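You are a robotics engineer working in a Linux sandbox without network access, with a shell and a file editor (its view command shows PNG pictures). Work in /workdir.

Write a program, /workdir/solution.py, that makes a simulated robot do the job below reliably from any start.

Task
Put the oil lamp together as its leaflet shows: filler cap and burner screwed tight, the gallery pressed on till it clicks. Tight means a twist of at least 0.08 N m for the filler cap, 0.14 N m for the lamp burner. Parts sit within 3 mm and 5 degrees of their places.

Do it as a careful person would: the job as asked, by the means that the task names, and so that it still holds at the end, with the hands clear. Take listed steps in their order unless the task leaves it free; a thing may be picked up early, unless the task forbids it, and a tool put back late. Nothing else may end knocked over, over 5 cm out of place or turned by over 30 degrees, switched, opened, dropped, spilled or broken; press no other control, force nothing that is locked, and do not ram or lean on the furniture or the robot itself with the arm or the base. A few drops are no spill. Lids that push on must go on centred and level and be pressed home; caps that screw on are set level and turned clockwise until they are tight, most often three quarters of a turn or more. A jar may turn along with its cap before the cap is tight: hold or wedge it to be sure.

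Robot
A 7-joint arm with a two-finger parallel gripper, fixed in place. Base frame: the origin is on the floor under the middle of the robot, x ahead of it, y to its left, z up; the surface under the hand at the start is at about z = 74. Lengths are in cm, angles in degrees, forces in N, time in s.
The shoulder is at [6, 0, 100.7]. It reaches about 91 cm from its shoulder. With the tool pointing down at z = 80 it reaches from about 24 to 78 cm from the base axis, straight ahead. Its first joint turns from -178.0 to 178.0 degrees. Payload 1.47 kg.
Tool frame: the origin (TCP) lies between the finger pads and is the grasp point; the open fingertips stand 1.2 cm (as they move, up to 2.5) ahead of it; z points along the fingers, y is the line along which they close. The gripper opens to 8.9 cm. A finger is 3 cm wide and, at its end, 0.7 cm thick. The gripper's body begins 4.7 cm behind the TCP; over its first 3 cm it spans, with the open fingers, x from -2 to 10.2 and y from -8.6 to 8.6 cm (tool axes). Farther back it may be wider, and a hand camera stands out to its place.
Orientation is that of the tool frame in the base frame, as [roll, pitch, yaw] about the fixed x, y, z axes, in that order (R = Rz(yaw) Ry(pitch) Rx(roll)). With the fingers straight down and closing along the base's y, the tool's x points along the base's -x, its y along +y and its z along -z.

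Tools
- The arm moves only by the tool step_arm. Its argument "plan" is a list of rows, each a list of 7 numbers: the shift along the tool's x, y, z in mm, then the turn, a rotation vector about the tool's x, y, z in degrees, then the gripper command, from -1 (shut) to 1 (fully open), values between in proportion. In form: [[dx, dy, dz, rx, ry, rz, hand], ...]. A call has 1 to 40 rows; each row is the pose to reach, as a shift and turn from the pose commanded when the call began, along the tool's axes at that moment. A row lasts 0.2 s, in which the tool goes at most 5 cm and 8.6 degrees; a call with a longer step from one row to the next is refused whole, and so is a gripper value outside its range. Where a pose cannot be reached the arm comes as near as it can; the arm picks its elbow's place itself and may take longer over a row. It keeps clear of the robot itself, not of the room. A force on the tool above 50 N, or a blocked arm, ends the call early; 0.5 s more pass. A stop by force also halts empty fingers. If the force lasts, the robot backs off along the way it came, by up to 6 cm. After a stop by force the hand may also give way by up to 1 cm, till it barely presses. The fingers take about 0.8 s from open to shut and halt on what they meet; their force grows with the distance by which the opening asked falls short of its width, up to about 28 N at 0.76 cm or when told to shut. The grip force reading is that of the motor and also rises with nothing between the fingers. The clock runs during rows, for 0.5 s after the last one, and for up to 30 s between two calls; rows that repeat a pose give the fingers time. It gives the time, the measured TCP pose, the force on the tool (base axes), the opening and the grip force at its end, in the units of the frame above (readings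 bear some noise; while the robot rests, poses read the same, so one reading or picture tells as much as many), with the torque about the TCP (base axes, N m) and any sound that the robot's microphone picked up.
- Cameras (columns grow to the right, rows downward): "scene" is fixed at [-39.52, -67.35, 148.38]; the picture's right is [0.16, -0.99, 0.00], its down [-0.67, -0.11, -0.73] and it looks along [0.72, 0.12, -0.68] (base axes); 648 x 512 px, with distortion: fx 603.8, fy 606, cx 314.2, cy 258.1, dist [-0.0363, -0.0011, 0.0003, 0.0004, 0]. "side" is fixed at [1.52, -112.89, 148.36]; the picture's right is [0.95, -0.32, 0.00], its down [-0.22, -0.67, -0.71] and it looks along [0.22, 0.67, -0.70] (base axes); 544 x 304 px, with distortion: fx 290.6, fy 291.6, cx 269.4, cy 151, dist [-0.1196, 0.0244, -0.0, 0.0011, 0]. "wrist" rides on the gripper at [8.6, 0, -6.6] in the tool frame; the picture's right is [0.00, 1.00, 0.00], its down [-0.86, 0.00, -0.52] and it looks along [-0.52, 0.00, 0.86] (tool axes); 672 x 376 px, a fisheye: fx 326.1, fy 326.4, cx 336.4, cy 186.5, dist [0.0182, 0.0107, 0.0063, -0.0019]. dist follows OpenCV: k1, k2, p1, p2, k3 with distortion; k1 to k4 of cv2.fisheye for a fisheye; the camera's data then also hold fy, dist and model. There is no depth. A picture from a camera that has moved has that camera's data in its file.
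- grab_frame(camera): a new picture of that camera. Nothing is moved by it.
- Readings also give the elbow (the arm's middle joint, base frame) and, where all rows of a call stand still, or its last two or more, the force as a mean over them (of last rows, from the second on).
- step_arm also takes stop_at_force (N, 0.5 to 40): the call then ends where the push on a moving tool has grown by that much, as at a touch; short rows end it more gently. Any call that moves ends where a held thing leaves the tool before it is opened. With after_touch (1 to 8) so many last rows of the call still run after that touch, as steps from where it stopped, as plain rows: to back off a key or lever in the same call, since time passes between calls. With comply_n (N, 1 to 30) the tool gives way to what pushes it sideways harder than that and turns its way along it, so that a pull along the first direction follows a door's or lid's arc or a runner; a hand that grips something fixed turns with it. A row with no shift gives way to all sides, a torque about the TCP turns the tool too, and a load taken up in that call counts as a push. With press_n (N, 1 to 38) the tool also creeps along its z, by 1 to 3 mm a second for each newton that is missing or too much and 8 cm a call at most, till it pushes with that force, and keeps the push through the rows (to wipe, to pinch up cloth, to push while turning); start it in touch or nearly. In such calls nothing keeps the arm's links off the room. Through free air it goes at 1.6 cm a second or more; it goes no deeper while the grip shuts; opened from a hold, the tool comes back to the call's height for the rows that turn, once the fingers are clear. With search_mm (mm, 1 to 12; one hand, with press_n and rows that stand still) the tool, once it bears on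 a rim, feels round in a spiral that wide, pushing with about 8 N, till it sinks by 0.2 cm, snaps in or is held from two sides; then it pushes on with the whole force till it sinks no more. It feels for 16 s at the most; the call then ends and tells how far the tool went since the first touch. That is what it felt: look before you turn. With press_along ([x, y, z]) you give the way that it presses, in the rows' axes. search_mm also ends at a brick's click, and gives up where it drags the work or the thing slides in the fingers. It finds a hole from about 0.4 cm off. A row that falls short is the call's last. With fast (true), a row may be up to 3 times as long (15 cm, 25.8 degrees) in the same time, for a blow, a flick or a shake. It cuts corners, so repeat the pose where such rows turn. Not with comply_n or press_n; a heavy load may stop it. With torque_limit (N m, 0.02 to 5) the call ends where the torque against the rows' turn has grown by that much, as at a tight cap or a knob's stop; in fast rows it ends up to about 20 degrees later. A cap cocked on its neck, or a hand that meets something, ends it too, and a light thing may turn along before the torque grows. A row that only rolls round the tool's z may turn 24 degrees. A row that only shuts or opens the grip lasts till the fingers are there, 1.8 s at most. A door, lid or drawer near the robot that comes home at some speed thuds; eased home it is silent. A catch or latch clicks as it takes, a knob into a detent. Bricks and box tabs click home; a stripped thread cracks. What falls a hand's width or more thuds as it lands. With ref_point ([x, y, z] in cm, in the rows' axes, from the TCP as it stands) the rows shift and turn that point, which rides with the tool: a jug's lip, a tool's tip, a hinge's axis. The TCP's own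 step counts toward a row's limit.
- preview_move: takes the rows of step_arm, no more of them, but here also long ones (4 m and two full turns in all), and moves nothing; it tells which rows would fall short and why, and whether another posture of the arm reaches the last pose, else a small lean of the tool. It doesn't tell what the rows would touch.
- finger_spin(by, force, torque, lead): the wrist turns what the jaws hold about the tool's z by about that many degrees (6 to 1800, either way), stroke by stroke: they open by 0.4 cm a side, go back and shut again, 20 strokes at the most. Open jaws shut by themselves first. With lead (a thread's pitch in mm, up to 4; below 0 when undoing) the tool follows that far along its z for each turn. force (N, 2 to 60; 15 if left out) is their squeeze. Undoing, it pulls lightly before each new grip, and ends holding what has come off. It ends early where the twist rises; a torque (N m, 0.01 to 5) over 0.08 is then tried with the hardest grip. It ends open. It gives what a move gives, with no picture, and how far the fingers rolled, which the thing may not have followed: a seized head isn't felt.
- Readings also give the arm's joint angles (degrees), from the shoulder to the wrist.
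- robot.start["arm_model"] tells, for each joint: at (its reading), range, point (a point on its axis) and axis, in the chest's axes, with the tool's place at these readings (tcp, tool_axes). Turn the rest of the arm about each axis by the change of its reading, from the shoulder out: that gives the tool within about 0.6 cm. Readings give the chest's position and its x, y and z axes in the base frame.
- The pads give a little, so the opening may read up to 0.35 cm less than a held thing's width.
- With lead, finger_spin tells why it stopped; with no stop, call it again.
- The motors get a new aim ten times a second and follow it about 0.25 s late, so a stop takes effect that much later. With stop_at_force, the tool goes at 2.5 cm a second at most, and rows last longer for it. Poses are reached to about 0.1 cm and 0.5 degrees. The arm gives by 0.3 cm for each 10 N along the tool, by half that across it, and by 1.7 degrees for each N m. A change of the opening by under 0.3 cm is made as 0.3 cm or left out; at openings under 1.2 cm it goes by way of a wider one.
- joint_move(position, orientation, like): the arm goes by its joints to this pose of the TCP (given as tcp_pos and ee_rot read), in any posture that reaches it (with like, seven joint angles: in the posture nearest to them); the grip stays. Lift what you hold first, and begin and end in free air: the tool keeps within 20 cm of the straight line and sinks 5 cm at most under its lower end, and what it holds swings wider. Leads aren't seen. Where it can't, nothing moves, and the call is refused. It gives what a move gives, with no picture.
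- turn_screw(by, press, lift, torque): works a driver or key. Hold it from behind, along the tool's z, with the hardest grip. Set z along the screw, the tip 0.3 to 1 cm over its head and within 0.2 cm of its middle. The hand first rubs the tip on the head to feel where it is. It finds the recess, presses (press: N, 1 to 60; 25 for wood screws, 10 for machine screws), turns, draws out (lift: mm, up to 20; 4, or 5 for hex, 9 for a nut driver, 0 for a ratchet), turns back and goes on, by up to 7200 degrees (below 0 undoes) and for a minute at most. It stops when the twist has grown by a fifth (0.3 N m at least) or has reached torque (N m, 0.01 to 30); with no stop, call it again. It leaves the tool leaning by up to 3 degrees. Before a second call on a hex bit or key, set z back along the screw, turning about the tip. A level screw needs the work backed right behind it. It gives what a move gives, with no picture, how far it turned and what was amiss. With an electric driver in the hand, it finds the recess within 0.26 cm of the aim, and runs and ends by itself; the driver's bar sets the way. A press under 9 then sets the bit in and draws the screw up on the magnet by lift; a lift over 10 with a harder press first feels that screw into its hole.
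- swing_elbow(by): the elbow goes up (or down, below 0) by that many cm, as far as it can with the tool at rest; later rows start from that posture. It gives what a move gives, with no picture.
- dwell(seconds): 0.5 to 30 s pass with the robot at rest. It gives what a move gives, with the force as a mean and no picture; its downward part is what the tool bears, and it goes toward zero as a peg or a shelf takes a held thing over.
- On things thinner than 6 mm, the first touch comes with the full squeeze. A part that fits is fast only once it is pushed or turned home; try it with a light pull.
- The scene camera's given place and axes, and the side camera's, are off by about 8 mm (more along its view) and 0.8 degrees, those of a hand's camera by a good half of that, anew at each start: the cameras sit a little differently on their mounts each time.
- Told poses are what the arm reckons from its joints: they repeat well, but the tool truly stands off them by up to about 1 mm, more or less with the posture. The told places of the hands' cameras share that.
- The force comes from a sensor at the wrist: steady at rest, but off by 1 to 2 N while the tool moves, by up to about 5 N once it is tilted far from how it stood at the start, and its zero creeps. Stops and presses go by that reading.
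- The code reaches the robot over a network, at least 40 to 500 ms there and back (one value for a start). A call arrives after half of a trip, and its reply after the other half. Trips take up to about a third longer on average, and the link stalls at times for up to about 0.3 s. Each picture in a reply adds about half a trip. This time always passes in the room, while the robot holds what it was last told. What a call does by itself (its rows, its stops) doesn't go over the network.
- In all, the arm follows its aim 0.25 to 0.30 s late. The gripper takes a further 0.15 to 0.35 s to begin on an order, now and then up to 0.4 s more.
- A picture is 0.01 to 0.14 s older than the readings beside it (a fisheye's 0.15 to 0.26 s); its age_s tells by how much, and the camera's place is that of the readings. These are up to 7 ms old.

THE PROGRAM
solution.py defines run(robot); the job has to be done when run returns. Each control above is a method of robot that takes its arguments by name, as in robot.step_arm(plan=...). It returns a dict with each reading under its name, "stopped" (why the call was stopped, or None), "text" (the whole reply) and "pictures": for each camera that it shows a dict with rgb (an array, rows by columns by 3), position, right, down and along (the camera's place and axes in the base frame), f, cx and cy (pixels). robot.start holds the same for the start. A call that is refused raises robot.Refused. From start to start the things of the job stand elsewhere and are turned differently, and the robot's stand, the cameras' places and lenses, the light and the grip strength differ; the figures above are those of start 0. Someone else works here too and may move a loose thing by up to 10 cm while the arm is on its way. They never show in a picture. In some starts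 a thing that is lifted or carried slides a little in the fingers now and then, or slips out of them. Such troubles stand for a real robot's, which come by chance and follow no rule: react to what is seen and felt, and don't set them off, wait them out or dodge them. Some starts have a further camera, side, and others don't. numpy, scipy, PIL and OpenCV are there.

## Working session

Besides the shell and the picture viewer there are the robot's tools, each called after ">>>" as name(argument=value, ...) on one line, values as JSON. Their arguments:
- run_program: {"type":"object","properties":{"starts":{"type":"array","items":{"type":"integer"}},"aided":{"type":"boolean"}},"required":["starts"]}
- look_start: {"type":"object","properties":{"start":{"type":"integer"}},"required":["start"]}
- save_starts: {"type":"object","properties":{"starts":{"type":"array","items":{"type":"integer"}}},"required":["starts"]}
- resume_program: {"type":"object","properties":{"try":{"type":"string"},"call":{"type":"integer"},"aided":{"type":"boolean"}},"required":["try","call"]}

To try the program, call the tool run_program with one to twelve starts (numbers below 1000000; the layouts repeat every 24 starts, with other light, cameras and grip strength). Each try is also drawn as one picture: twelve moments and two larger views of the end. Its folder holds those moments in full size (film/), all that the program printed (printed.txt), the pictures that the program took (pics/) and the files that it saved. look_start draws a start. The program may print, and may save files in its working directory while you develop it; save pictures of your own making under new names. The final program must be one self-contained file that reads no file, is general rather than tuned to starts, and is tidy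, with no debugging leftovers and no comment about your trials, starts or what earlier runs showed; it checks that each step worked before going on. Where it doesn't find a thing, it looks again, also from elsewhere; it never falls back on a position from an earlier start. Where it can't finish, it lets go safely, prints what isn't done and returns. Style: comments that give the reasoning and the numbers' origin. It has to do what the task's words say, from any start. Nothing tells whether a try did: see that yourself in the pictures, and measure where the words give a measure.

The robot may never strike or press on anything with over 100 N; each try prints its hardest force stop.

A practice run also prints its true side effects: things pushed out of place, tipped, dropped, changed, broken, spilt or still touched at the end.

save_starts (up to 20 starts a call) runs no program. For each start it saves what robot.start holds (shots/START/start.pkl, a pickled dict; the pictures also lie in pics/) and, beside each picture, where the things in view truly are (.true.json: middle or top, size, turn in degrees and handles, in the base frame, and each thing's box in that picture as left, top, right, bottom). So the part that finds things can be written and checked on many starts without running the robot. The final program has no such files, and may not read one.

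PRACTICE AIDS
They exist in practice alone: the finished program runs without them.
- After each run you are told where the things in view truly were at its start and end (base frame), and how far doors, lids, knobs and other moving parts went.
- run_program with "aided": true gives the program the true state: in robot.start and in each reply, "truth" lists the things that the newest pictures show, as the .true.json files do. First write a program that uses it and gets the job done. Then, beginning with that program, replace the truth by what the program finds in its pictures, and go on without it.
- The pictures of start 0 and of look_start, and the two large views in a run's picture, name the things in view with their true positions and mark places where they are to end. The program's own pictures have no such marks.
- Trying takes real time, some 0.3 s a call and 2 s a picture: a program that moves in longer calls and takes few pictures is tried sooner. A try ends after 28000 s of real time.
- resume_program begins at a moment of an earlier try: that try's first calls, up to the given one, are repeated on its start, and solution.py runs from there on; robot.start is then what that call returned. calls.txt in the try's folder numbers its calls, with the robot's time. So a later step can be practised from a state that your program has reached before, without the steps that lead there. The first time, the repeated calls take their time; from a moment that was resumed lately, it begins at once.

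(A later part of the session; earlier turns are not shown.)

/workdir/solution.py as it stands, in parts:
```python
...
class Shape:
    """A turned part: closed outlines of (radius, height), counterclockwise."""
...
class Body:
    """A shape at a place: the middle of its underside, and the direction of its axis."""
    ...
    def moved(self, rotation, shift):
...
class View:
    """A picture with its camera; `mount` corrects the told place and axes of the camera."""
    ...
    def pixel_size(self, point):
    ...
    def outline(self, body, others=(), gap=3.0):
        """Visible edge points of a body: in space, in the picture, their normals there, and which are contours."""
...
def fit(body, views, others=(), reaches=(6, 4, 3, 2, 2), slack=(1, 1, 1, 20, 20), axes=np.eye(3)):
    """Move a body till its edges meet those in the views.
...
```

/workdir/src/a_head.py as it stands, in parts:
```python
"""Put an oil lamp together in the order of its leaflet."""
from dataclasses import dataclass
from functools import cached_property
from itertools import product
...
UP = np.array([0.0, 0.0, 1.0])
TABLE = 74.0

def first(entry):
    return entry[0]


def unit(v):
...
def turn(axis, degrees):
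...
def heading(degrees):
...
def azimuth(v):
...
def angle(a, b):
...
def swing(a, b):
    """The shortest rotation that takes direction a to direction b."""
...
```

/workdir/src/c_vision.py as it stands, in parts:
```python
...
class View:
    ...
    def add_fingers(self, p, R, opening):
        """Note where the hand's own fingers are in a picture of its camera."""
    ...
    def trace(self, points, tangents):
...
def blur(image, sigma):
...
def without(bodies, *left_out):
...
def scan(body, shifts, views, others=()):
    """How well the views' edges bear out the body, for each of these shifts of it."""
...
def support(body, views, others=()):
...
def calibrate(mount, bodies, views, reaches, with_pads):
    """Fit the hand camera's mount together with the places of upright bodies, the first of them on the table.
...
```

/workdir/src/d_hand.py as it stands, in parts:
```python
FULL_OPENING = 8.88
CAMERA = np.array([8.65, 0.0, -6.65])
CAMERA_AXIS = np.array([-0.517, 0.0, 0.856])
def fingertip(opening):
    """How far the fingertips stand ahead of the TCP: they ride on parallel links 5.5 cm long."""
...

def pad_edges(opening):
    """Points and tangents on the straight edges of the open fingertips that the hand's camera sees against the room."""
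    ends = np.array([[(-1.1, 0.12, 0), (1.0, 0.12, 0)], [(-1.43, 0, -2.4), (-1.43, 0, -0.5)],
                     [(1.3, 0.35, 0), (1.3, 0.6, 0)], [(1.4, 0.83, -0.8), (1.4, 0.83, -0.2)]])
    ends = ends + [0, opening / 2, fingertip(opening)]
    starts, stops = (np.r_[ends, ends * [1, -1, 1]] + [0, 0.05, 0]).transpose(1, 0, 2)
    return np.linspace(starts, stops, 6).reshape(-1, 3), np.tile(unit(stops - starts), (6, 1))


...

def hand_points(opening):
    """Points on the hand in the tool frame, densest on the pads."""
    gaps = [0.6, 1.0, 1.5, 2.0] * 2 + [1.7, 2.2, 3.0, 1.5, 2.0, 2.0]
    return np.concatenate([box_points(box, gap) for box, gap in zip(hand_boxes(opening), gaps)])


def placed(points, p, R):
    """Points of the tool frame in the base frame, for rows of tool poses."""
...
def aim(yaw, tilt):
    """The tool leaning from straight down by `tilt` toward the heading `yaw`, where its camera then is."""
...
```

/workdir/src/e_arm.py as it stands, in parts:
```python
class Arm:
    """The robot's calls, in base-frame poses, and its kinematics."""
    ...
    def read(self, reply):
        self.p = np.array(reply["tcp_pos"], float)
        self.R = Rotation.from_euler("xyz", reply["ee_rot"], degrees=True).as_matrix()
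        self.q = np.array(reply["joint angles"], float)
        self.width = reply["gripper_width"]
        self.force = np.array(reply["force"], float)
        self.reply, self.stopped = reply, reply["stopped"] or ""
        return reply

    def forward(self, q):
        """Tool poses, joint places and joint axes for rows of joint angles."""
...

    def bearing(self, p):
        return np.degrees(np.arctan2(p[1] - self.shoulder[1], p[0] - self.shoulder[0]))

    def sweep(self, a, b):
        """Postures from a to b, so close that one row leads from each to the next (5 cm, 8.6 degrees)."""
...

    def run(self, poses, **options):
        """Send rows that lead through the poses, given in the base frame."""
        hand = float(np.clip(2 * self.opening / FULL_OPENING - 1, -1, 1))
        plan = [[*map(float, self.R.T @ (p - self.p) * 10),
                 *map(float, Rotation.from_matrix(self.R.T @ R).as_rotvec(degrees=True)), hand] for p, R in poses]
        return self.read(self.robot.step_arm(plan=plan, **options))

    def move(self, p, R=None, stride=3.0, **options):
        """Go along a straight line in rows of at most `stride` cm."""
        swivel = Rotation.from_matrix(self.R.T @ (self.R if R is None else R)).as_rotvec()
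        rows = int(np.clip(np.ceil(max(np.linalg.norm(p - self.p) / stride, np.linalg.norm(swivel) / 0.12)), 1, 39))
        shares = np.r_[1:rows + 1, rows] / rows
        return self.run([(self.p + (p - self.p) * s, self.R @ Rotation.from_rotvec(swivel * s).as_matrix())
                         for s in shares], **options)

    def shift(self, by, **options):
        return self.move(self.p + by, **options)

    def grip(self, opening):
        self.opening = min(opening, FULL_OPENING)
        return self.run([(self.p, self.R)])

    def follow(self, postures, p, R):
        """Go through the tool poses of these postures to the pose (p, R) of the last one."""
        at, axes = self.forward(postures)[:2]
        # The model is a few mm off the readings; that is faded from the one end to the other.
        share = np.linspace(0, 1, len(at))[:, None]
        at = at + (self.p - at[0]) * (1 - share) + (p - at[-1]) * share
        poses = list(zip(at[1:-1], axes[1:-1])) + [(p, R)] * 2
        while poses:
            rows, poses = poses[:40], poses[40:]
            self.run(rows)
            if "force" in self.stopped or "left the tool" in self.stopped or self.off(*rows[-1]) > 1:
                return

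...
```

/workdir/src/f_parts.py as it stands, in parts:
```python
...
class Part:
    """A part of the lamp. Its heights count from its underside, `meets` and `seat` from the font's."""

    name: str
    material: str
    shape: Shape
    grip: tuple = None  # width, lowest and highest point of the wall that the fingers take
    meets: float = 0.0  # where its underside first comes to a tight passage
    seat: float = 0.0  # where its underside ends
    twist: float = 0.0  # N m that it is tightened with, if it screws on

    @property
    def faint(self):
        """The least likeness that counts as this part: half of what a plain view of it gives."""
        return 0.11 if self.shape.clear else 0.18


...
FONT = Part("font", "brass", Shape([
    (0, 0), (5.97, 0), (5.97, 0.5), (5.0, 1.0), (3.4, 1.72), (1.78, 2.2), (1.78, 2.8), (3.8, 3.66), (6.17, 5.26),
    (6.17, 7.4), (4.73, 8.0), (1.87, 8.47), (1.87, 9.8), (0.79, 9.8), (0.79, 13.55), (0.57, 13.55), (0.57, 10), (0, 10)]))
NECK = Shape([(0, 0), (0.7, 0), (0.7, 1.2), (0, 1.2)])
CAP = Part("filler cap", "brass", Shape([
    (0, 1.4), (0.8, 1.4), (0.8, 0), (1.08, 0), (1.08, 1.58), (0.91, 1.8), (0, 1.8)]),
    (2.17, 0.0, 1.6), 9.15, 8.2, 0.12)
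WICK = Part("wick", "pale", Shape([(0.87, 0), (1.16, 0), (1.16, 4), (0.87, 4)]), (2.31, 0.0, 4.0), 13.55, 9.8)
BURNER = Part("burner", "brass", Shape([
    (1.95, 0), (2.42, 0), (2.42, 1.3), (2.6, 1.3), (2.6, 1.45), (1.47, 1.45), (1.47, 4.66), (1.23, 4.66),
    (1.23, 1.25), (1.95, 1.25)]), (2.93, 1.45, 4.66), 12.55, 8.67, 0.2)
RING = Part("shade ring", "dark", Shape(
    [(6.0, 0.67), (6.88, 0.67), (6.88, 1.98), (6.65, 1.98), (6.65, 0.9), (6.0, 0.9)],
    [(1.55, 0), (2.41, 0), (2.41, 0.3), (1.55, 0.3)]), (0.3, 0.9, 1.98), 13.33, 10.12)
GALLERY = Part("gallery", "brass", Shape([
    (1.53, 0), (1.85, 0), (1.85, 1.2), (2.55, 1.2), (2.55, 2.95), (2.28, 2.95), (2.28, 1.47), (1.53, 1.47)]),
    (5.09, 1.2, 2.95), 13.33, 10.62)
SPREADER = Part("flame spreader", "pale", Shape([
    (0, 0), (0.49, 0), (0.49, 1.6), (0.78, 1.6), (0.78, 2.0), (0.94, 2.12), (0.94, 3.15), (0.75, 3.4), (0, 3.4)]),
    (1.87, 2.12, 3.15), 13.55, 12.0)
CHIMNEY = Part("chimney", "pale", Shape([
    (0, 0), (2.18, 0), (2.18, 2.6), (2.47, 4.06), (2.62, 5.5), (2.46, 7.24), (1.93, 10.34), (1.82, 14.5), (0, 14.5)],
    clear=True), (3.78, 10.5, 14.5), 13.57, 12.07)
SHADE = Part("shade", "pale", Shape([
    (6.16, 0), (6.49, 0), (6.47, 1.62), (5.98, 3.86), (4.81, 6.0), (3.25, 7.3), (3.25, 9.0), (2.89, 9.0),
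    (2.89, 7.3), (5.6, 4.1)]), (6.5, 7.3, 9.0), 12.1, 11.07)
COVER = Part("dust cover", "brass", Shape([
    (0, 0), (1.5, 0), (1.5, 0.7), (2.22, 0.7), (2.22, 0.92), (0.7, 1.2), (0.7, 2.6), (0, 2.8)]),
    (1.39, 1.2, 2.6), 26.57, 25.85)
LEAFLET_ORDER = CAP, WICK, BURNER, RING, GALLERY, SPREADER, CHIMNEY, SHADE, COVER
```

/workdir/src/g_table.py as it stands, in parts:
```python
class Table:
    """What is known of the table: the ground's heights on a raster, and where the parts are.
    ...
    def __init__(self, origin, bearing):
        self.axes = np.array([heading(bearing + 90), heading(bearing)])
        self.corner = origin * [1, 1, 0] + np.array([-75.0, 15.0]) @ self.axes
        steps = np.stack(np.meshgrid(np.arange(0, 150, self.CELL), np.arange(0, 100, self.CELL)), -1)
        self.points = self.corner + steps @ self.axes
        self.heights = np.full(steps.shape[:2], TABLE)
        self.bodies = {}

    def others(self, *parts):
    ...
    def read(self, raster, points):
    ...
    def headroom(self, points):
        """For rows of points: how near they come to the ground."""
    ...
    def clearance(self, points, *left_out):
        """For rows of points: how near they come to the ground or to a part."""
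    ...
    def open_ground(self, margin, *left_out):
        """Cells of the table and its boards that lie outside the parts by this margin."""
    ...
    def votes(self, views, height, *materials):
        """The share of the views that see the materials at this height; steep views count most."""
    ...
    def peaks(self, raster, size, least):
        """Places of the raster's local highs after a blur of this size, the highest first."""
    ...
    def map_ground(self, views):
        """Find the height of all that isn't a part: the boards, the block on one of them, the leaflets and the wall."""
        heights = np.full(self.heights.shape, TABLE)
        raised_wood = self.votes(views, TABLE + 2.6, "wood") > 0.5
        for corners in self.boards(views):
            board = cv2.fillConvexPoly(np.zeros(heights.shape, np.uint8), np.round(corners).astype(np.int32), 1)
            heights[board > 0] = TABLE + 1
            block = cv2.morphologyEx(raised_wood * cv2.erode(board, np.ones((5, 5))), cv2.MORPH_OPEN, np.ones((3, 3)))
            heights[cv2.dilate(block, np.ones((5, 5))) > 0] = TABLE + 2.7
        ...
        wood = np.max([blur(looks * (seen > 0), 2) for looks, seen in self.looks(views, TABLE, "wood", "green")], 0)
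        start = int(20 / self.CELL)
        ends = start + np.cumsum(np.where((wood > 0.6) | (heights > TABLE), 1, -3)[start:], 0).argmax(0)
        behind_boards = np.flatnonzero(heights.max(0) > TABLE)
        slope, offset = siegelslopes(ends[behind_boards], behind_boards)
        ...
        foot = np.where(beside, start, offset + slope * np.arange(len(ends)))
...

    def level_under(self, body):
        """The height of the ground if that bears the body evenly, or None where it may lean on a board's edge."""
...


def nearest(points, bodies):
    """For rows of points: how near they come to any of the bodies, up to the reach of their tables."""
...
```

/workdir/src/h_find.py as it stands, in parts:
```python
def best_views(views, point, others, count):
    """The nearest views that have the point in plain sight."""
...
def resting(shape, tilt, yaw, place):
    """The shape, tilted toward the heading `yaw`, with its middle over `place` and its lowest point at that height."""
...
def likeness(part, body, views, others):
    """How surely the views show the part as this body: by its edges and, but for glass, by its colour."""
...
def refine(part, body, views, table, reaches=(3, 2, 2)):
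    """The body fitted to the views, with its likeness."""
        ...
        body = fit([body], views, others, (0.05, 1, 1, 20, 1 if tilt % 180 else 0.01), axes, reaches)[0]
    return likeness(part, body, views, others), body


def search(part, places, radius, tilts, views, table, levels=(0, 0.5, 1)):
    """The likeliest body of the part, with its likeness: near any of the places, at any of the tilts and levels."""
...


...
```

View /workdir/v/a.png

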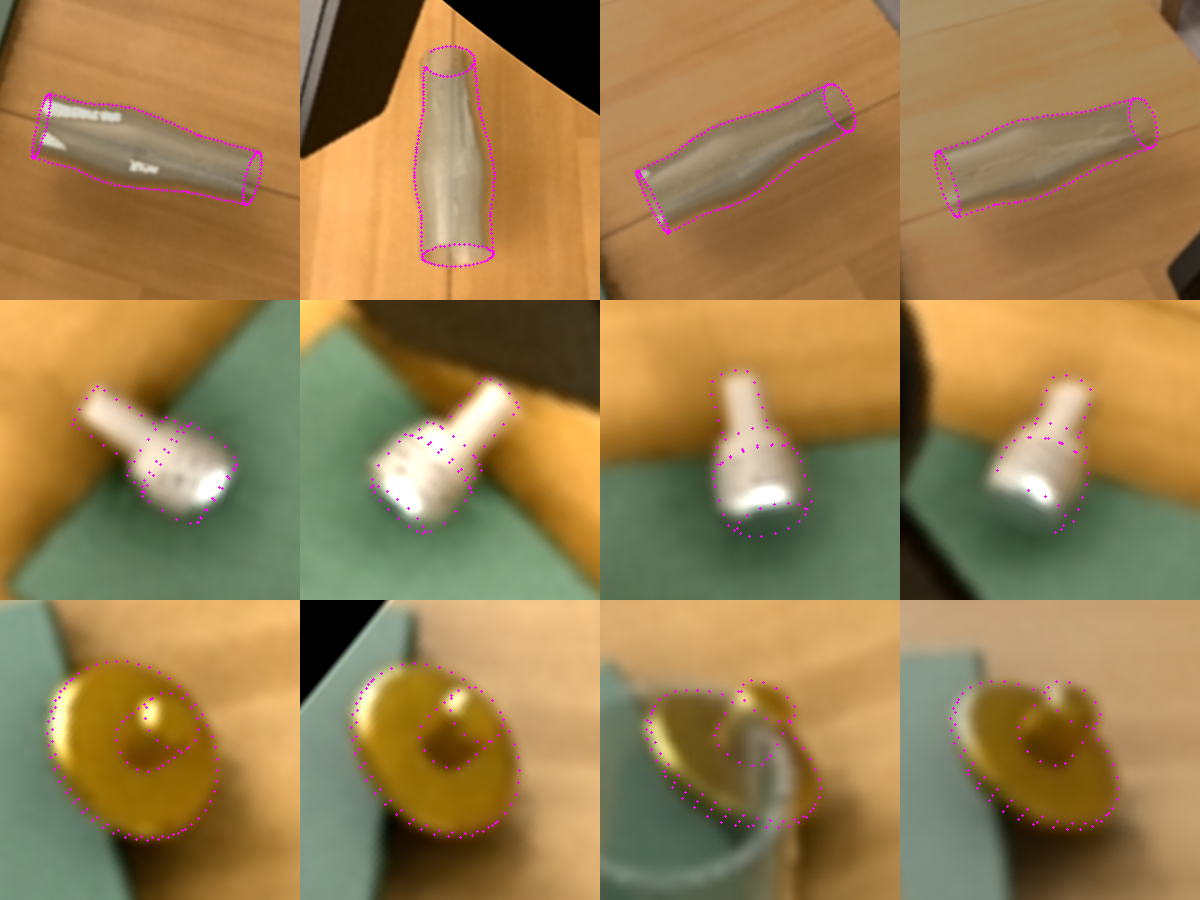

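```bash
cd /workdir; python3 - <<'E'
p='/workdir/src/a_head.py'; s=open(p).read()
s=s.replace('from dataclasses','from collections import Counter\nfrom dataclasses').replace('import cached_property','import cached_property, lru_cache')
s=s.replace('''

def first(''','''

class Trouble(Exception):
    """A step went wrong in a way that a fresh look and another attempt may put right."""


def first(''')
open(p,'w').write(s)

p='/workdir/src/e_arm.py'; s=open(p).read()
a=s.index('    def bearing'); b=s.index('    def run(')
s=s[:a]+'''    def bearing(self, p):
        return azimuth(p - self.shoulder)

'''+s[b:]
a=s.index('    def follow')
s=s[:a]+'''    def swing_to(self, p, R, posture):
        """Go by the joints to a pose and its posture, in legs so short that the robot takes them as planned."""
        postures = np.linspace(self.q, posture, int(np.abs(posture - self.q).max() / 100) + 2)[1:]
        for like, at, axes in zip(postures, *self.forward(postures)[:2]):
            at, axes = (p, R) if np.allclose(like, posture) else (at, axes)
            euler = Rotation.from_matrix(axes).as_euler("xyz", degrees=True)
            self.read(self.robot.joint_move(position=at.tolist(), orientation=euler.tolist(), like=like.tolist()))
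            if np.linalg.norm(at - self.p) > 1:
                raise Trouble("the arm stopped on its way")
'''
s=s.replace('''        self.reply, self.stopped = reply, reply["stopped"] or ""
        return reply
''','''        self.twist = reply["moment"][2]
        self.heard, self.stopped = str(reply.get("heard") or ""), reply["stopped"] or ""
        if "left the tool" in self.stopped:
            raise Trouble("it slipped out of the fingers")
''').replace("return self.read(self.robot.step_arm","self.read(self.robot.step_arm").replace("        return self.run([(self.p + (p","        self.run([(self.p + (p").replace("                         for s in shares]","                  for s in shares]").replace("return self.move(","self.move(").replace("return self.run([(self.p, self.R)])","self.run([(self.p, self.R)])")
open(p,'w').write(s)

p='/workdir/src/d_hand.py'; s=open(p).read()
s=s.replace('def hand_points','@lru_cache\ndef hand_points')
open(p,'w').write(s)

p='/workdir/src/f_parts.py'; s=open(p).read()
s=s.replace('''    twist: float = 0.0  # N m that it is tightened with, if it screws on
''','''    travel: float = 0.0  # the last of its way, which takes screwing or pressing
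    twist: float = 0.0  # N m that count as tight, if it screws on
    host: "Part" = None  # what it goes on or into
''')
s=s.replace('NECK = Shape([(0, 0), (0.7, 0), (0.7, 1.2), (0, 1.2)])','NECK = Part("filler neck", "brass", Shape([(0, 0), (0.7, 0), (0.7, 1.2), (0, 1.2)]), seat=7.95)\nNECK_OFFSET = 4.73')
s=s.replace('9.15, 8.2, 0.12)','9.15, 8.2, travel=0.5, twist=0.08, host=NECK)').replace('13.55, 9.8)','13.55, 9.8, host=FONT)').replace('12.55, 8.67, 0.2)','12.55, 8.67, travel=0.58, twist=0.14, host=FONT)')
s=s.replace('13.33, 10.12)','13.33, 10.12, host=BURNER)').replace('13.33, 10.62)','13.33, 10.62, travel=0.3, host=BURNER)').replace('13.55, 12.0)','13.55, 12.0, host=FONT)').replace('13.57, 12.07)','13.57, 12.07, host=GALLERY)').replace('12.1, 11.07)','12.1, 11.07, host=RING)').replace('26.57, 25.85)','26.57, 25.85, host=CHIMNEY)')
s+='LARGEST_FIRST = SHADE, RING, BURNER, GALLERY, COVER, WICK, SPREADER, CAP, CHIMNEY\n'
open(p,'w').write(s)

p='/workdir/src/g_table.py'; s=open(p).read()
s=s.replace('''        self.bodies = {}
''','''        self.bare = np.zeros(steps.shape[:2], bool)
        self.bodies = {}
''')
s=s.replace('''        start = int(20 / self.CELL)
        ends = start + np.cumsum(np.where((wood > 0.6) | (heights > TABLE), 1, -3)[start:], 0).argmax(0)
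''','''        self.bare = (wood > 0.6) | (heights > TABLE)
        start = int(20 / self.CELL)
        ends = start + np.cumsum(np.where(self.bare, 1, -3)[start:], 0).argmax(0)
''')
s=s.replace('''    def level_under''','''    def free_spot(self, part, near):
        """A place on level ground, close to `near`, with room for the part and the hand around it."""
        ground = self.open_ground(1, part) & self.bare & (minimum_filter(self.heights, 3) == -minimum_filter(-self.heights, 3))
        room = cv2.distanceTransform(ground.astype(np.uint8), cv2.DIST_L2, 5) * self.CELL
        merit = np.minimum(room, part.shape.bound + 7) - 0.2 * np.linalg.norm((self.points - near)[..., :2], axis=2)
        best = np.unravel_index(merit.argmax(), merit.shape)
        return self.points[best] + UP * self.heights[best]

    def level_under''')
open(p,'w').write(s)

p='/workdir/src/h_find.py'; s=open(p).read()
a=s.index('def search')
s=s[:a].replace('''    return likeness(part, body, views, others), body
''','''    # What would stick in the wall, a leaflet or another part is a chance match.
    skin = body.skin(0.7)
    fits = nearest(skin, others) > -0.5 and table.read(table.heights, body.middle) < body.middle[2] + 1
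    return fits * likeness(part, body, views, others), body
''')+'''def grid(radius, view, point, levels=(0,)):
    """Level shifts up to the radius, fine enough not to step over an edge that the view shows at the point."""
    ticks = np.linspace(-radius, radius, 2 * int(radius / view.pixel_size(point) / 2.5) + 3)
    return np.stack(np.meshgrid(ticks, ticks, levels), -1).reshape(-1, 3)


def slide(body, shifts, views, others):
    """The body at the best of the shifts, with its score."""
    scores = scan(body, shifts, views, others)
    return scores.max(), body.moved(np.eye(3), shifts[scores.argmax()])


def search(part, places, radius, tilts, views, table, levels=(0, 0.5, 1)):
    """The likeliest body of the part, with its likeness: near any of the places, at any of the tilts and levels."""
    shape, others, found = part.shape, table.others(part), []
    for place in places:
        place = np.r_[place[:2], TABLE]
        seen_by = best_views(views, place + UP * (max(levels) + 1), others, 4)
        for tilt in tilts if len(seen_by) > 1 else ():
            shifts = grid(radius, seen_by[-1], place, levels)
            for yaw in np.linspace(0, 360, int(np.sin(np.radians(tilt)) * (16 + 3 * shape.bound)) + 1, endpoint=False):
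                found.append(slide(resting(shape, tilt, yaw, place), shifts, seen_by, others))
    fitted = [refine(part, body, views, table) for _, body in sorted(found, key=first, reverse=True)[:8]]
    return max(fitted, key=first, default=(0.0, None))


def detect(part, views, table):
    """The likeliest body of the part on the open ground, with its likeness. Its colour tells where to try its outline."""
    shape, ground = part.shape, table.open_ground(0, part)
    # Standing, its upper half shows best; lying, its side.
    heights = {TABLE + 1 + 0.75 * shape.height, TABLE + 0.5 + min(shape.radius, shape.height / 2)}
    looks = np.max([table.votes(views, height, part.material) for height in heights], 0) * ground
    size = 0.5 * shape.radius
    places = table.peaks(looks - blur(looks, 3 * size / table.CELL), size, 0.03)
    places, radius = places[table.read(ground, places)][:12], 0.6 + 0.3 * shape.bound
    # Glass takes on the colour of what is behind it, so for it the ground is gone over tile by tile.
    tiles = (table.points[::15, ::15][ground[::15, ::15]], 3.0) if shape.clear else (places, radius)
    best = search(part, *tiles, {0}, views, table, (0, 1))
    if best[0] < 1.8 * part.faint or shape.bound < 3:
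        best = max(best, search(part, places[:8], radius, {14, 28, *shape.rests}, views, table), key=first)
    return best


def detect_font(views, table):
    """The font's body: under the largest patch of brass at the height of its shoulder, or the next ones."""
    places = table.peaks(table.votes(views, TABLE + 6, "brass"), 3.0, 0.1)[:3]
    found = [slide(Body(FONT.shape, place + UP * TABLE), grid(4, views[0], place), best_views(views, place + UP * (TABLE + 7), (), 5), ())
             for place in places]
    return max(found, key=lambda entry: likeness(FONT, entry[1], views, ()), default=(0, None))[1]


def detect_neck(font, views):
    """The filler neck's body: a stub somewhere on a circle round the font's axis."""
    necks = [Body(NECK.shape, font.at(NECK.seat) + NECK_OFFSET * heading(yaw)) for yaw in np.arange(0, 360, 2.5)]
    views = best_views(views, font.at(15), (), 6)
    neck = max(necks, key=lambda body: support(body, views, [font]))
    return fit([neck], views, [font], (0.2, 0.2, 0.02, 0.01, 0.01), reaches=(2, 2))[0]


def track_held(body, R, view, others):
    """The held body as the view shows it. It may have slid or swivelled between the pads, but not across them."""
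    def fitted(start, slack):
        found = fit([start], [view], others, slack, R, (4, 3, 2, 2))[0]
        return support(found, [view], others), found

    # The camera looks at it aslant, so a small slide along the fingers and one across them look much alike.
    score, still = fitted(body, (0.2, 0.06, 0.02, 1.5, 4))
    shifts = np.stack(np.meshgrid(np.arange(-1, 1.05, 0.1), 0, np.arange(-1, 2.05, 0.1)), -1).reshape(-1, 3) @ R.T
    swivels = [turn(R[:, 1], degrees) for degrees in range(-28, 29, 4)]
    found = [slide(body.moved(swivel, body.middle - swivel @ body.middle), shifts, [view], others) for swivel in swivels]
    slid = max((fitted(start, (0.3, 0.06, 0.3, 1.5, 5)) for _, start in sorted(found, key=first)[-3:]), key=first)
    return slid if slid[0] > 1.1 * score + 0.01 else (score, still)
'''
open(p,'w').write(s)
E
cat > src/i_plan.py <<'E'


YAWS = np.arange(0, 360, 15)
BACK_OFF = 5.0  # cm along the fingers from which the hand looks at a part before it closes in
LIFT = 4.0


def jaws(part):
    """The opening with which the fingers come to a part and leave it."""
    return min(part.grip[0] + (2.4 if part is SHADE else 1.3), FULL_OPENING)


@lru_cache
def holds(part):
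    """Ways to hold the part, best first: a cost, the fingers' pitch against its axis, and its body in the tool frame."""
    width, low, high = part.grip
    tip, wall, anchor = fingertip(width), np.linspace(low, high, 41)[:, None], max((low + high) / 2, high - 1)
    # The ring is too wide for the jaws, so they pinch its rim.
    asides = (6.77, -6.77) if part is RING else (0,)
    found = []
    for pitch, x, y, depth in product(range(-150, 151, 10), (0, 0.45, -0.45, 0.9, -0.9), asides, (0, 0.3, 0.6, 1.0, 1.7)):
        axis = aim(0, pitch).T @ UP
        held = Body(part.shape, np.array([x, y, tip - depth]) - axis * anchor, axis)
        line = held.at(wall)
        length = np.mean((np.abs(line[:, 0]) < 1.35) & (line[:, 2] < tip - 0.1) & (line[:, 2] > tip - 3.5)) * (high - low)
        if length > 0.45 and nearest(hand_points(width + 0.7), [held]) > 0.12:
            found.append((1 / length + 0.3 * x * x + (pitch / 50) ** 2, pitch, held))
    return sorted(found, key=first)


def tool_poses(held, body, yaws):
    """Tool poses that make `held` of the tool frame into `body`, turned by each of the yaws about its axis."""
    level, closing = heading(azimuth(body.axis) + 90), unit(np.array([0, 1, 0]) - held.axis * held.axis[1])
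    R = np.c_[body.axis, level, np.cross(body.axis, level)] @ np.c_[held.axis, closing, np.cross(held.axis, closing)].T
    R = Rotation.from_rotvec(np.radians(yaws)[:, None] * body.axis).as_matrix() @ R
    return body.base - R @ held.base, R


def nearest_pose(held, body, R):
    """The tool pose nearest to the axes R that makes `held` into `body`."""
    R = swing(R @ held.axis, body.axis) @ R
    return body.base - R @ held.base, R


def roomy_poses(table, part, held, body, rise):
    """Tool poses for the part as `body` from which the hand can back off and rise, each with the room it has."""
    p, R = tool_poses(held, body, YAWS)
    hand = hand_points(jaws(part))
    tips = np.r_[hand[hand[:, 2] > hand[:, 2].max() - 0.1], finger_corners(part.grip[0])]
    keep = (R[:, 2, 2] < -0.25) & (table.clearance(placed(tips, p, R), part) > 0.15)
    p, R = p[keep], R[keep]
    way_back = p[:, None] - np.linspace(0, BACK_OFF, 4)[:, None] * R[:, None, :, 2]
    way_up = p[:, None] + np.linspace(0, rise, 4)[1:, None] * UP
    points = placed(hand, np.concatenate([way_back, way_up], 1), R[:, None])
    room = nearest(points, table.others(part)).min(1)
    keep = (room > 0.15) & (table.headroom(points).min(1) > 0.15) & (nearest(points[:, :4], [body]).min(1) > 0.12)
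    return p[keep], R[keep], room[keep]


def easiest(arm, p, R, room, rise):
    """The cost and the pose of the one that is easiest to reach, back off from and rise from."""
    if not len(p):
        return np.inf, None, None
    costs = arm.postures(np.r_[p, p - BACK_OFF * R[:, :, 2], p + rise * UP], np.r_[R, R, R])[1].reshape(3, -1).max(0)
    costs = costs + 0.7 * np.maximum(2 - room, 0) ** 2
    return costs.min(), p[costs.argmin()], R[costs.argmin()]


def plan_carry(arm, table, part, lift, targets, rise):
    """The easiest way to bring the part to one of the targets: its hold, the tool's axes for taking it, the target."""
    best, tried = (np.inf, None), Counter()
    for cost, pitch, held in holds(part):
        # Holds of one pitch are much alike to the arm, so two of each are enough.
        if cost > best[0] or tried[pitch] >= 2:
            continue
        takes = roomy_poses(table, part, held, table.bodies[part], lift)
        puts = [roomy_poses(table, part, held, target, rise) for target in targets if len(takes[0])]
        if any(len(put[0]) for put in puts):
            tried[pitch] += 1
            take_cost, _, R = easiest(arm, *takes, lift)
            for target, put in zip(targets, puts) if cost + take_cost < best[0] else ():
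                best = min(best, (cost + take_cost + easiest(arm, *put, rise)[0], (held, R, target)), key=first)
    return best[1]


def plan_route(arm, table, points, part, p, R):
    """Poses and postures that lead to (p, R) with room for the points of the tool frame, or None.

    The straight way by the joints is tried first, then ever higher ones.
    """
    def stop(p, R, level):
        # High up the arm doesn't reach so far out.
        places = np.r_[p[:2], level] - np.array([0, 4, 8, 14])[:, None] * heading(arm.bearing(p))
        postures, costs = arm.postures(places, [R] * 4)
        best = (costs + np.arange(4)).argmin()
        return [(places[best], R, postures[best])] if level > p[2] + 1 and np.isfinite(costs[best]) else []

    goal, cost = arm.postures(p, R)
    for level in (0, 86, 93, 100, 107, 114, 121) if np.isfinite(cost[0]) else ():
        stops = stop(arm.p, arm.R, level) + stop(p, R, level) + [(p, R, goal[0])]
        postures = [arm.q] + [posture for _, _, posture in stops]
        way = np.concatenate([np.linspace(a, b, int(np.abs(b - a).max() / 2) + 3) for a, b in zip(postures, postures[1:])])
        at, axes = arm.forward(way)[:2]
        room = table.clearance(placed(points, at, axes), part)
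        # Close to either end the way may be as tight as that end is.
        ends = [room[k] - 0.25 + 0.15 * np.linalg.norm(at - at[k], axis=1) for k in (0, -1)]
        if (room >= np.minimum(np.minimum(*ends), 2.5)).all():
            return stops
    return None
E
python3 - <<'E'
p='/workdir/src/d_hand.py'; s=open(p).read()
s=s.replace('''def pad_edges''','''def finger_corners(opening):
    return np.array(list(product((-1.5, 0, 1.5), (-opening / 2, opening / 2), [fingertip(opening)])))


def pad_edges''')
open(p,'w').write(s)
E
cat > src/j_work.py <<'E'


class Worker:
    """Looks, moves and handles one part at a time."""

    def __init__(self, robot):
        self.arm = Arm(robot)
        self.mount = None  # how the hand's camera sits off its told place
        self.views = []  # pictures since anything last moved
        self.part = self.held = None  # the part in the fingers, and its body in the tool frame
        self.table = Table(self.arm.shoulder, self.arm.bearing(self.arm.p))
        self.bearing = self.arm.bearing(self.arm.p)
        # The work lies on and between two green boards, which stand in a line along the table.
        fixed = [View(picture) for name, picture in robot.start["pictures"].items() if name != "wrist"]
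        boards = [self.table.corner + corners.mean(0) * Table.CELL @ self.table.axes for corners in self.table.boards(fixed)]
        if len(boards) == 2:
            right, left = sorted(boards, key=self.arm.bearing)
            self.bearing = self.arm.bearing((right + left) / 2)
            self.table = Table(self.arm.shoulder, azimuth(left - right) - 90)

    @property
    def carried(self):
        return self.held.moved(self.arm.R, self.arm.p)

    def points(self):
        """Points on the hand and on what it holds, in the tool frame."""
        hand = hand_points(round(self.arm.width, 1))
        return np.r_[hand, self.held.skin(1.0)] if self.part else hand

    def travel(self, p, R):
        stops = plan_route(self.arm, self.table, self.points(), self.part, p, R)
        if stops is None:
            raise Trouble("no free way for the hand")
        for stop in stops:
            self.arm.swing_to(*stop)

    def look(self):
        picture = self.arm.robot.grab_frame(camera="wrist")["pictures"]["wrist"]
        view = View(picture, np.zeros(6) if self.mount is None else self.mount)
        view.add_fingers(self.arm.p, self.arm.R, self.arm.width)
        self.views.append(view)
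        return view

    def look_from(self, eye, R):
        """Take a picture with the camera there, or somewhat higher, if the hand can get there."""
        for p in eye - R @ CAMERA + np.array([0, 5, 10])[:, None] * UP:
            if self.table.clearance(placed(self.points(), p, R)) > 3:
                stops = plan_route(self.arm, self.table, self.points(), self.part, p, R)
                for stop in stops or ():
                    self.arm.swing_to(*stop)
                return self.look() if stops else None
        return None

    def survey(self, offset):
        """Zigzag over the table, 38 cm above it, so that several pictures show each place from different sides."""
        self.arm.grip(FULL_OPENING)
        for k in np.arange(-4, 5) * (1 if self.arm.bearing(self.arm.p) < self.bearing else -1):
            yaw = self.bearing + 9 * k + offset
            self.look_from(np.r_[self.arm.shoulder[:2], TABLE + 38] + heading(yaw) * (62 if k % 2 else 49), aim(yaw, 35 if k % 2 else 31))

    def look_around(self, point, distance, count):
        """Up to `count` pictures of the point from different sides; the steeper ones are for far points."""
        self.arm.grip(FULL_OPENING)
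        views = []
        for yaw, tilt in (100, 3), (0, 58), (-100, 3), (0, 0), (50, 50), (-50, 50), (0, 30), (0, 72):
            R = aim(self.arm.bearing(point) + yaw, tilt)
            if len(views) < count:
                views += filter(None, [self.look_from(point - R @ CAMERA_AXIS * distance, R)])
        return views

    def take(self, part, held, R, lift):
        """Close in on the part after a last look at it, grip it and lift it."""
        arm, table = self.arm, self.table
        arm.grip(jaws(part))
        p, R = nearest_pose(held, table.bodies[part], R)
        self.travel(p - BACK_OFF * R[:, 2], R)
        view, body = self.look(), table.bodies[part]
        body = slide(body, grid(0.9, view, body.middle), [view], table.others(part))[1]
        score, body = refine(part, body, [view], table, (4, 3, 2, 2))
        debug("hover", part, body, score)
        if score < part.faint:
            raise Trouble("it is no longer where it was seen")
        table.bodies[part], self.views = body, []
        p, R = nearest_pose(held, body, R)
        arm.move(p - 0.8 * BACK_OFF * R[:, 2], R)
        arm.move(p, R, stride=0.5, stop_at_force=5)
        if np.linalg.norm(arm.p - p) > 0.3:
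            arm.shift(-BACK_OFF * R[:, 2])
            raise Trouble("the fingers met something on their way to it")
        if arm.stopped:
            arm.shift(-0.15 * R[:, 2])
        arm.grip(0)
        debug("grip", part, None, arm.width)
        if not -0.2 < arm.width - part.grip[0] < 0.35:
            self.release(part)
            raise Trouble("the fingers didn't close on it as planned")
        # The pads have centred it between them and squared it to their faces.
        found = body.moved(arm.R.T, -arm.R.T @ arm.p)
        axis, height = found.axis * [1, 0, 1], np.mean(part.grip[1:])
        gripped = found.at(height) * [1, 0, 1] + held.at(height) * [0, 1, 0]
        self.part, self.held = part, Body(part.shape, gripped - unit(axis) * height, axis)
        arm.shift(UP * lift, stride=1.0)
        self.check_grip()

    def check_grip(self):
        if self.arm.width < self.part.grip[0] - 0.22:
            raise Trouble("it slipped out of the fingers")

    def check_held(self, view):
        """Bring what is known of the held part up to date with a picture."""
        self.check_grip()
        score, body = track_held(self.carried, self.arm.R, view, self.table.others(self.part))
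        debug("held", self.part, body, score, self.arm.R.T @ (body.middle - self.carried.middle), angle(body.axis, self.carried.axis))
        self.held = body.moved(self.arm.R.T, -self.arm.R.T @ self.arm.p)

    def carry_over(self, target, rise):
        """Bring the held part to `rise` above the target."""
        self.check_held(self.look())
        _, p, R = easiest(self.arm, *roomy_poses(self.table, self.part, self.held, target, rise), rise)
        if p is None:
            raise Trouble("it can't be put there as it lies in the fingers")
        self.travel(p + UP * rise, R)

    def lower(self, target):
        """Lower the held part till it touches, and tell how far above the target that is."""
        p, R = nearest_pose(self.held, target, self.arm.R)
        self.arm.move(np.r_[self.arm.p[:2], p[2] - 0.5], stride=0.3, stop_at_force=2.5)
        return self.carried.base[2] - target.base[2]

    def release(self, part):
        if self.part:
            self.table.bodies[part] = self.carried
        self.part, self.held, self.views = None, None, []
        self.arm.grip(jaws(part))
        self.arm.shift(-BACK_OFF * self.arm.R[:, 2], stride=1.0)

    def set_down(self, target):
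        self.carry_over(target, 2.0)
        self.check_held(self.look())
        self.arm.move(*nearest_pose(self.held, target.moved(np.eye(3), UP), self.arm.R))
        self.lower(target)
        self.release(self.part)

    def spare_places(self, part, tilt):
        """Bodies of the part at this tilt on a free spot, half a metre out, where the arm is nimblest."""
        middle = self.table.bodies[part].middle
        spot = self.table.free_spot(part, self.arm.shoulder + 54 * heading(self.arm.bearing(middle)))
        return [resting(part.shape, tilt, self.arm.bearing(spot) + yaw, spot) for yaw in range(0, 360, 90 if tilt % 180 else 360)]
E
cat > src/k_job.py <<'E'


# Where to try next, in mm along and across the camera's line of sight, when a part lands on a rim.
NUDGES = (0, 0), (0, 0), (0.9, 0), (-0.9, 0), (0, 0.9), (0, -0.9), (1.8, 0), (-1.8, 0)
ATTEMPTS = 6


class Assembly(Worker):
    """Builds the lamp up on its font."""

    def __init__(self, robot):
        super().__init__(robot)
        self.lamp = [FONT, NECK]  # what is together so far
        self.surveys = 0

    def seat(self, part, above=0.0):
        """The part's body at its place on the lamp, in line with what it goes on."""
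        font, host = self.table.bodies[FONT], self.table.bodies[part.host]
        return Body(part.shape, np.r_[host.at(part.meets - part.host.seat)[:2], font.base[2] + part.seat + above])

    def rise(self, part):
        """How far above its seat the part clears what stands in line with it."""
        top = part.meets if part is CAP else max(other.seat + other.shape.height for other in self.lamp)
        return top + 1.2 - part.seat

    def shift_lamp(self, shift):
        for part in self.lamp:
            self.table.bodies[part] = self.table.bodies[part].moved(np.eye(3), shift)

    def find_lamp(self):
        """Find the font in the survey, then fit it and the camera's mount to pictures from all sides of it."""
        table, font = self.table, detect_font(self.views, self.table)
        if font is None:
            raise Trouble("the font isn't to be seen")
        if self.mount is None:
            self.mount, (table.bodies[FONT],) = calibrate(np.zeros(6), [font], self.views, (12, 8, 5, 3), False)
            table.map_ground(self.views)
            self.look_around(font.at(9), 29, 4)
            self.mount, (font,) = calibrate(self.mount, [table.bodies[FONT]], self.views, (5, 3, 2, 2), True)
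            table.bodies[FONT] = Body(FONT.shape, np.r_[font.base[:2], TABLE])
        else:
            font = fit([font], self.views, (), (1, 1, 0.001, 0.01, 0.01))[0]
            self.shift_lamp(font.base - table.bodies[FONT].base)
            self.look_around(font.at(12), 29, 3)
        if CAP not in self.lamp:
            table.bodies[NECK] = detect_neck(table.bodies[FONT], self.views)
        debug("font", FONT, table.bodies[FONT], support(table.bodies[FONT], self.views), azimuth(table.bodies[NECK].base - table.bodies[FONT].base), support(table.bodies[NECK], best_views(self.views, font.at(15), (), 6), [font]), self.mount)

    def take_stock(self):
        """Survey the table afresh, and find the lamp and all loose parts."""
        self.views = []
        self.survey((0, 4.5, -4.5)[self.surveys % 3])
        self.surveys += 1
        self.find_lamp()
        table, loose = self.table, [part for part in LARGEST_FIRST if part not in self.lamp]
        known = {part: table.bodies.pop(part) for part in loose if part in table.bodies}
        for part, body in known.items():
            score, body = refine(part, body, self.views, table)
            if score > 1.5 * part.faint:
                table.bodies[part] = body
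        for part in without(loose, *table.bodies):
            score, body = max(detect(part, self.views, table), self.detect_on_lamp(part, known), key=first)
            debug("detect", part, body, score)
            if score > part.faint:
                table.bodies[part] = body

    def detect_on_lamp(self, part, known):
        if part is not LEAFLET_ORDER[len(self.lamp) - 2] or part not in known:
            return 0.0, None
        levels = np.arange(part.seat, part.meets + 0.3, 0.3)
        return search(part, [self.seat(part).base], 0.6, {0, 10, 20, 30}, self.views, self.table, levels)

    def inspect(self, part):
        """Settle from close by how a part lies that doesn't plainly stand."""
        body = self.table.bodies[part]
        if body.tilt > 0.5 or not self.table.level_under(body):
            views = self.look_around(body.middle, 17 + 1.5 * part.shape.bound, 3) + self.views
            found = search(part, [body.middle], 0.9, {14, 28, *part.shape.rests}, views, self.table)
            score, body = max(refine(part, body, views, self.table, (5, 3, 2, 2)), found, key=first)
            debug("inspect", part, body, score)
            if score < part.faint:
                raise Trouble("it is no longer where it was seen")
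            self.table.bodies[part] = body

    def fetch(self, part):
        """Get the part into the fingers so that it can be put on; if need be, set it down and take it anew."""
        arm, table = self.arm, self.table
        for _ in range(4):
            self.inspect(part)
            body, seat = table.bodies[part], self.seat(part, part.travel)
            on_lamp = np.linalg.norm((body.base - seat.base)[:2]) < 2
            lift = seat.base[2] + self.rise(part) - body.base[2] if on_lamp else LIFT
            plan = plan_carry(arm, table, part, lift, [seat], self.rise(part) - part.travel)
            direct = plan is not None
            for tilt in sorted(part.shape.rests):
                if plan is None and (tilt == 0 or tilt < body.tilt - 45):
                    plan = plan_carry(arm, table, part, lift, self.spare_places(part, tilt), 2.0)
            if plan is None:
                raise Trouble("the hand can't get at it")
            held, R, target = plan
            debug("plan", part, None, direct, azimuth(held.axis[[2, 0]] * [-1, 1]), held.base, angle(R[:, 2], -UP))
            self.take(part, held, R, lift)
            if direct:
                return
            self.set_down(target)
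        raise Trouble("it doesn't come to lie so that it can be put on")

    def sight_lamp(self, view, part, others):
        """Fit the lamp, and then the part's host, to a close picture: what the part is measured against."""
        table, level = self.table, (0.001, 0.01, 0.01)
        lamp = [table.bodies[member] for member in self.lamp if member is not CAP and (member is not NECK or part is CAP)]
        font = slide(lamp[0], grid(0.5, view, lamp[0].middle), [view], lamp[1:] + others)[1]
        font = fit([body.moved(np.eye(3), font.base - lamp[0].base) for body in lamp], [view], others, (0.3, 0.3, *level))[0]
        debug("sight", FONT, font, support(font, [view], lamp[1:] + others), font.base - lamp[0].base)
        self.shift_lamp(font.base - lamp[0].base)
        host = table.bodies[part.host]
        table.bodies[part.host] = fit([host], [view], table.others(part, part.host) + others, (0.06, 0.06, *level), reaches=(3, 2, 2))[0]
        debug("host", part.host, table.bodies[part.host], support(table.bodies[part.host], [view], table.others(part, part.host) + others), table.bodies[part.host].base - host.base)

    def line_up(self, part, above, nudge=(0, 0)):
        """Measure the held part against the lamp in one picture, so that the camera's errors cancel, and set it over its seat."""
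        view = self.look()
        self.check_held(view)
        self.sight_lamp(view, part, [self.carried])
        along = heading(azimuth(self.carried.base - view.eye))
        aside = (nudge[0] * along + nudge[1] * np.cross(UP, along)) / 10
        p, R = nearest_pose(self.held, self.seat(part, above).moved(np.eye(3), aside), self.arm.R)
        if p[2] < self.arm.p[2] - 0.5:
            self.arm.move(np.r_[p[:2], self.arm.p[2]], R)
        self.arm.move(p, R, stride=0.5, stop_at_force=4)

    def put_on(self, part):
        """Lower the held part onto the lamp as far as it goes by its weight."""
        arm, rim = self.arm, part.meets - part.seat
        self.carry_over(self.seat(part, part.travel), self.rise(part) - part.travel)
        self.line_up(part, rim + 0.6)
        for nudge in NUDGES:
            self.line_up(part, rim + 0.4, nudge)
            short = self.lower(self.seat(part, part.travel))
            debug("lower", part, self.carried, short, arm.force, arm.stopped[:30])
            if 0.25 < short < rim - part.travel - 0.4:
                # It is in, but rubs: let the hand give way sideways.
                arm.run([(arm.p, arm.R)] * int(6 + 10 * short), press_n=4, comply_n=1, press_along=(arm.R.T @ -UP).tolist())
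                short = self.carried.base[2] - self.seat(part, part.travel).base[2]
                debug("ease", part, self.carried, short, arm.force, arm.stopped[:30])
            if short < max(0.25, rim - part.travel - 0.4):
                return self.release(part)
            arm.shift(UP * 0.8)
        raise Trouble("it doesn't go onto its place")

    def upright_poses(self, part, fingertips, opening):
        """The longest run of free poses, turning clockwise, with the fingers straight down to this height on the part."""
        body = self.table.bodies[part]
        p = body.at(fingertips + fingertip(opening))
        R = np.array([aim(self.arm.bearing(p) + yaw, 0) for yaw in range(120, -121, -5)])
        free = self.table.clearance(placed(hand_points(opening), p, R), part) > 0.2
        runs = np.split(np.arange(len(R)), np.flatnonzero(~free))
        run = max((run[free[run]] for run in runs), key=len)
        if len(run) < 6:
            raise Trouble("the hand has no room over it")
        return p, R[run]

    def screw_tight(self, part):
        """Turn the part clockwise, stroke by stroke, till it twice in a row resists with well over its twist."""
        arm, opening = self.arm, part.grip[0] + 0.8
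        self.table.bodies[part] = self.seat(part)
        p, R = self.upright_poses(part, part.grip[1] + 0.5, opening)
        p = p + UP * part.travel
        self.table.bodies[part] = self.seat(part, part.travel)
        self.travel(p + UP * BACK_OFF, R[0])
        arm.grip(opening)
        arm.move(p + UP * 0.8 * BACK_OFF, R[0])
        arm.move(p, R[0], stride=0.5, stop_at_force=5)
        stops, turned = 0, 0
        while stops < 2 and turned < 2200:
            arm.grip(0)
            if abs(arm.width - part.grip[0]) > 0.2:
                break
            # Pressing down keeps the font from turning along.
            arm.run([(arm.p, axes) for axes in R[::1 if stops else 3]], torque_limit=1.45 * part.twist, comply_n=2, press_n=10 if stops else 5)
            stroke = azimuth(R[0].T @ arm.R[:, 0]) % 360
            stops = stops + 1 if abs(arm.twist) > 1.15 * part.twist or "torque" in arm.stopped else 0
            turned += max(stroke, 30)
            debug("stroke", part, None, stroke, arm.twist, arm.p, arm.force, arm.stopped[:80], arm.heard)
            arm.grip(opening)
            if stops < 2:
                arm.run([(arm.p, axes) for axes in [*R[:int(stroke / 5) + 1][::-4], R[0], R[0]]])
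        self.table.bodies[part] = self.seat(part)
        arm.shift(UP * BACK_OFF, stride=1.0)
        if stops < 2:
            raise Trouble("it doesn't get tight")

    def press_home(self, part):
        """Press on the part's rim with both fingertips, ever harder, till it clicks."""
        arm, opening = self.arm, 3.3
        self.table.bodies[part] = self.seat(part, part.travel)
        p, R = self.upright_poses(part, part.shape.height, opening)
        R = max(R, key=lambda axes: np.trace(axes.T @ arm.R))
        self.travel(p + UP * 3, R)
        arm.grip(opening)
        arm.move(p + UP * 2, R)
        arm.move(p - UP, R, stride=0.3, stop_at_force=4)
        clicked = False
        for force in 10, 16, 22, 27, 31, 35, 38:
            if not clicked:
                arm.run([(arm.p, arm.R)] * 6, press_n=force, comply_n=2)
                clicked = "snap" in arm.heard or "click" in arm.heard
                debug("press", part, None, force, arm.p - p, arm.force, arm.stopped[:60], arm.heard)
        arm.shift(UP * BACK_OFF, stride=1.0)
        self.table.bodies[part] = self.seat(part)
        if not clicked:
            raise Trouble("it doesn't click")

    def sits(self, part, above):
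        """Whether a picture from where the hand stands shows the part that far above its seat."""
        view, others = self.look(), self.table.others(part)
        self.sight_lamp(view, part, [self.seat(part, above)])
        seat = self.seat(part, above)
        body = slide(seat, np.arange(-0.3, 1.5, 0.08)[:, None] * UP, [view], others)[1]
        body = fit([body], [view], others, (0.05, 0.05, 0.3, 1, 1), reaches=(3, 2, 2))[0]
        score = likeness(part, body, [view], others)
        debug("sits", part, body, score, body.base - seat.base, body.tilt)
        return True

    def add(self, part):
        """One step of the leaflet."""
        self.fetch(part)
        self.put_on(part)
        self.sits(part, part.travel)
        if part.travel:
            self.screw_tight(part) if part.twist else self.press_home(part)
            self.sits(part, 0)
        self.table.bodies[part] = self.seat(part)
        self.lamp.append(part)

    def build(self):
        self.take_stock()
        for part in LEAFLET_ORDER:
            self.add(part)


def run(robot):
    Assembly(robot).build()
E
cat > tools/dbg.py <<'E'
import pickle,time,traceback
np.set_printoptions(precision=2,suppress=True,linewidth=200)
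KEY={FONT:'lamp font',CAP:'filler cap',WICK:'tube wick',BURNER:'lamp burner',RING:'shade ring',GALLERY:'chimney gallery',SPREADER:'flame spreader',CHIMNEY:'lamp chimney',SHADE:'lamp shade',COVER:'dust cover'}
D=dict(T={},clock=0,n=0,shots=[],t0=time.time(),w=None)
def debug(tag,part,body,*more):
    t=D['T'].get(KEY.get(part)); s=f"{D['n']:3d} {D['clock']:4.0f}s {tag} {part.name.split()[-1] if part else ''}"
    if body is not None:
        s+=f" e{(body.middle-t['centre'])} tilt {body.tilt:.0f}/{t['tilt']}" if t else f" at{body.middle} tilt {body.tilt:.0f}"
    if tag=='font' and t: s+=f" yaw {t['yaw']}"
    print(s,*[f'{m:.2f}' if isinstance(m,(float,np.floating)) else m for m in more])
    if body is not None and D['shots']: D['shots'][-1]['marks'].append((tag,part.name,body.base,body.axis))
class Spy:
    def __init__(s,robot): s.r=robot; s.start=robot.start; s.Refused=robot.Refused; s.note(robot.start)
    def note(s,d):
        D['T'].update({t['name']:t for t in d.get('truth') or []}); D['clock']=d.get('clock',D['clock'])
        if d.get('heard'): print('      heard',d['heard'])
    def __getattr__(s,name):
        def call(**k):
            d=getattr(s.r,name)(**k); D['n']+=1; s.note(d)
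            if name=='grab_frame':
                a=D['w'].arm; D['shots'].append(dict(n=D['n'],pic=d['pictures'][k['camera']],p=a.p,R=a.R,w=a.width,truth={t['name']:t for t in d.get('truth') or []},marks=[],bodies={p.name:(b.base,b.axis) for p,b in D['w'].table.bodies.items()}))
            if name=='joint_move' and (np.abs(np.array(d['joint angles'])-k['like']).max()>15 or d['stopped']): print('      jm',np.array(k['like']),np.array(d['joint angles']),d['stopped'])
            if name=='step_arm' and d['stopped'] and 'stop_at_force' not in k and 'torque_limit' not in k: print('      stopped',D['n'],d['stopped'][:150])
            return d
        return call
_init=Worker.__init__
def init(s,robot): D['w']=s; _init(s,robot)
Worker.__init__=init
_run=run
def run(robot):
    try: _run(Spy(robot))
    except Exception: print(traceback.format_exc()[-700:])
    pickle.dump(dict(shots=D['shots'],mount=D['w'].mount,heights=D['w'].table.heights.astype(np.float16),corner=D['w'].table.corner,axes=D['w'].table.axes),open('log.pkl','wb'))
    print('END',D['n'],'calls',len(D['shots']),'pics',round(time.time()-D['t0']),'s real',round(time.process_time()),'cpu')
E
python3 tools/build.py tools/dbg.py; wc solution.py; df -h . | tail -1
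```

```text
 1425  9376 74287 solution.py
/dev/vda        252G  2.2G   79G   3% /
```

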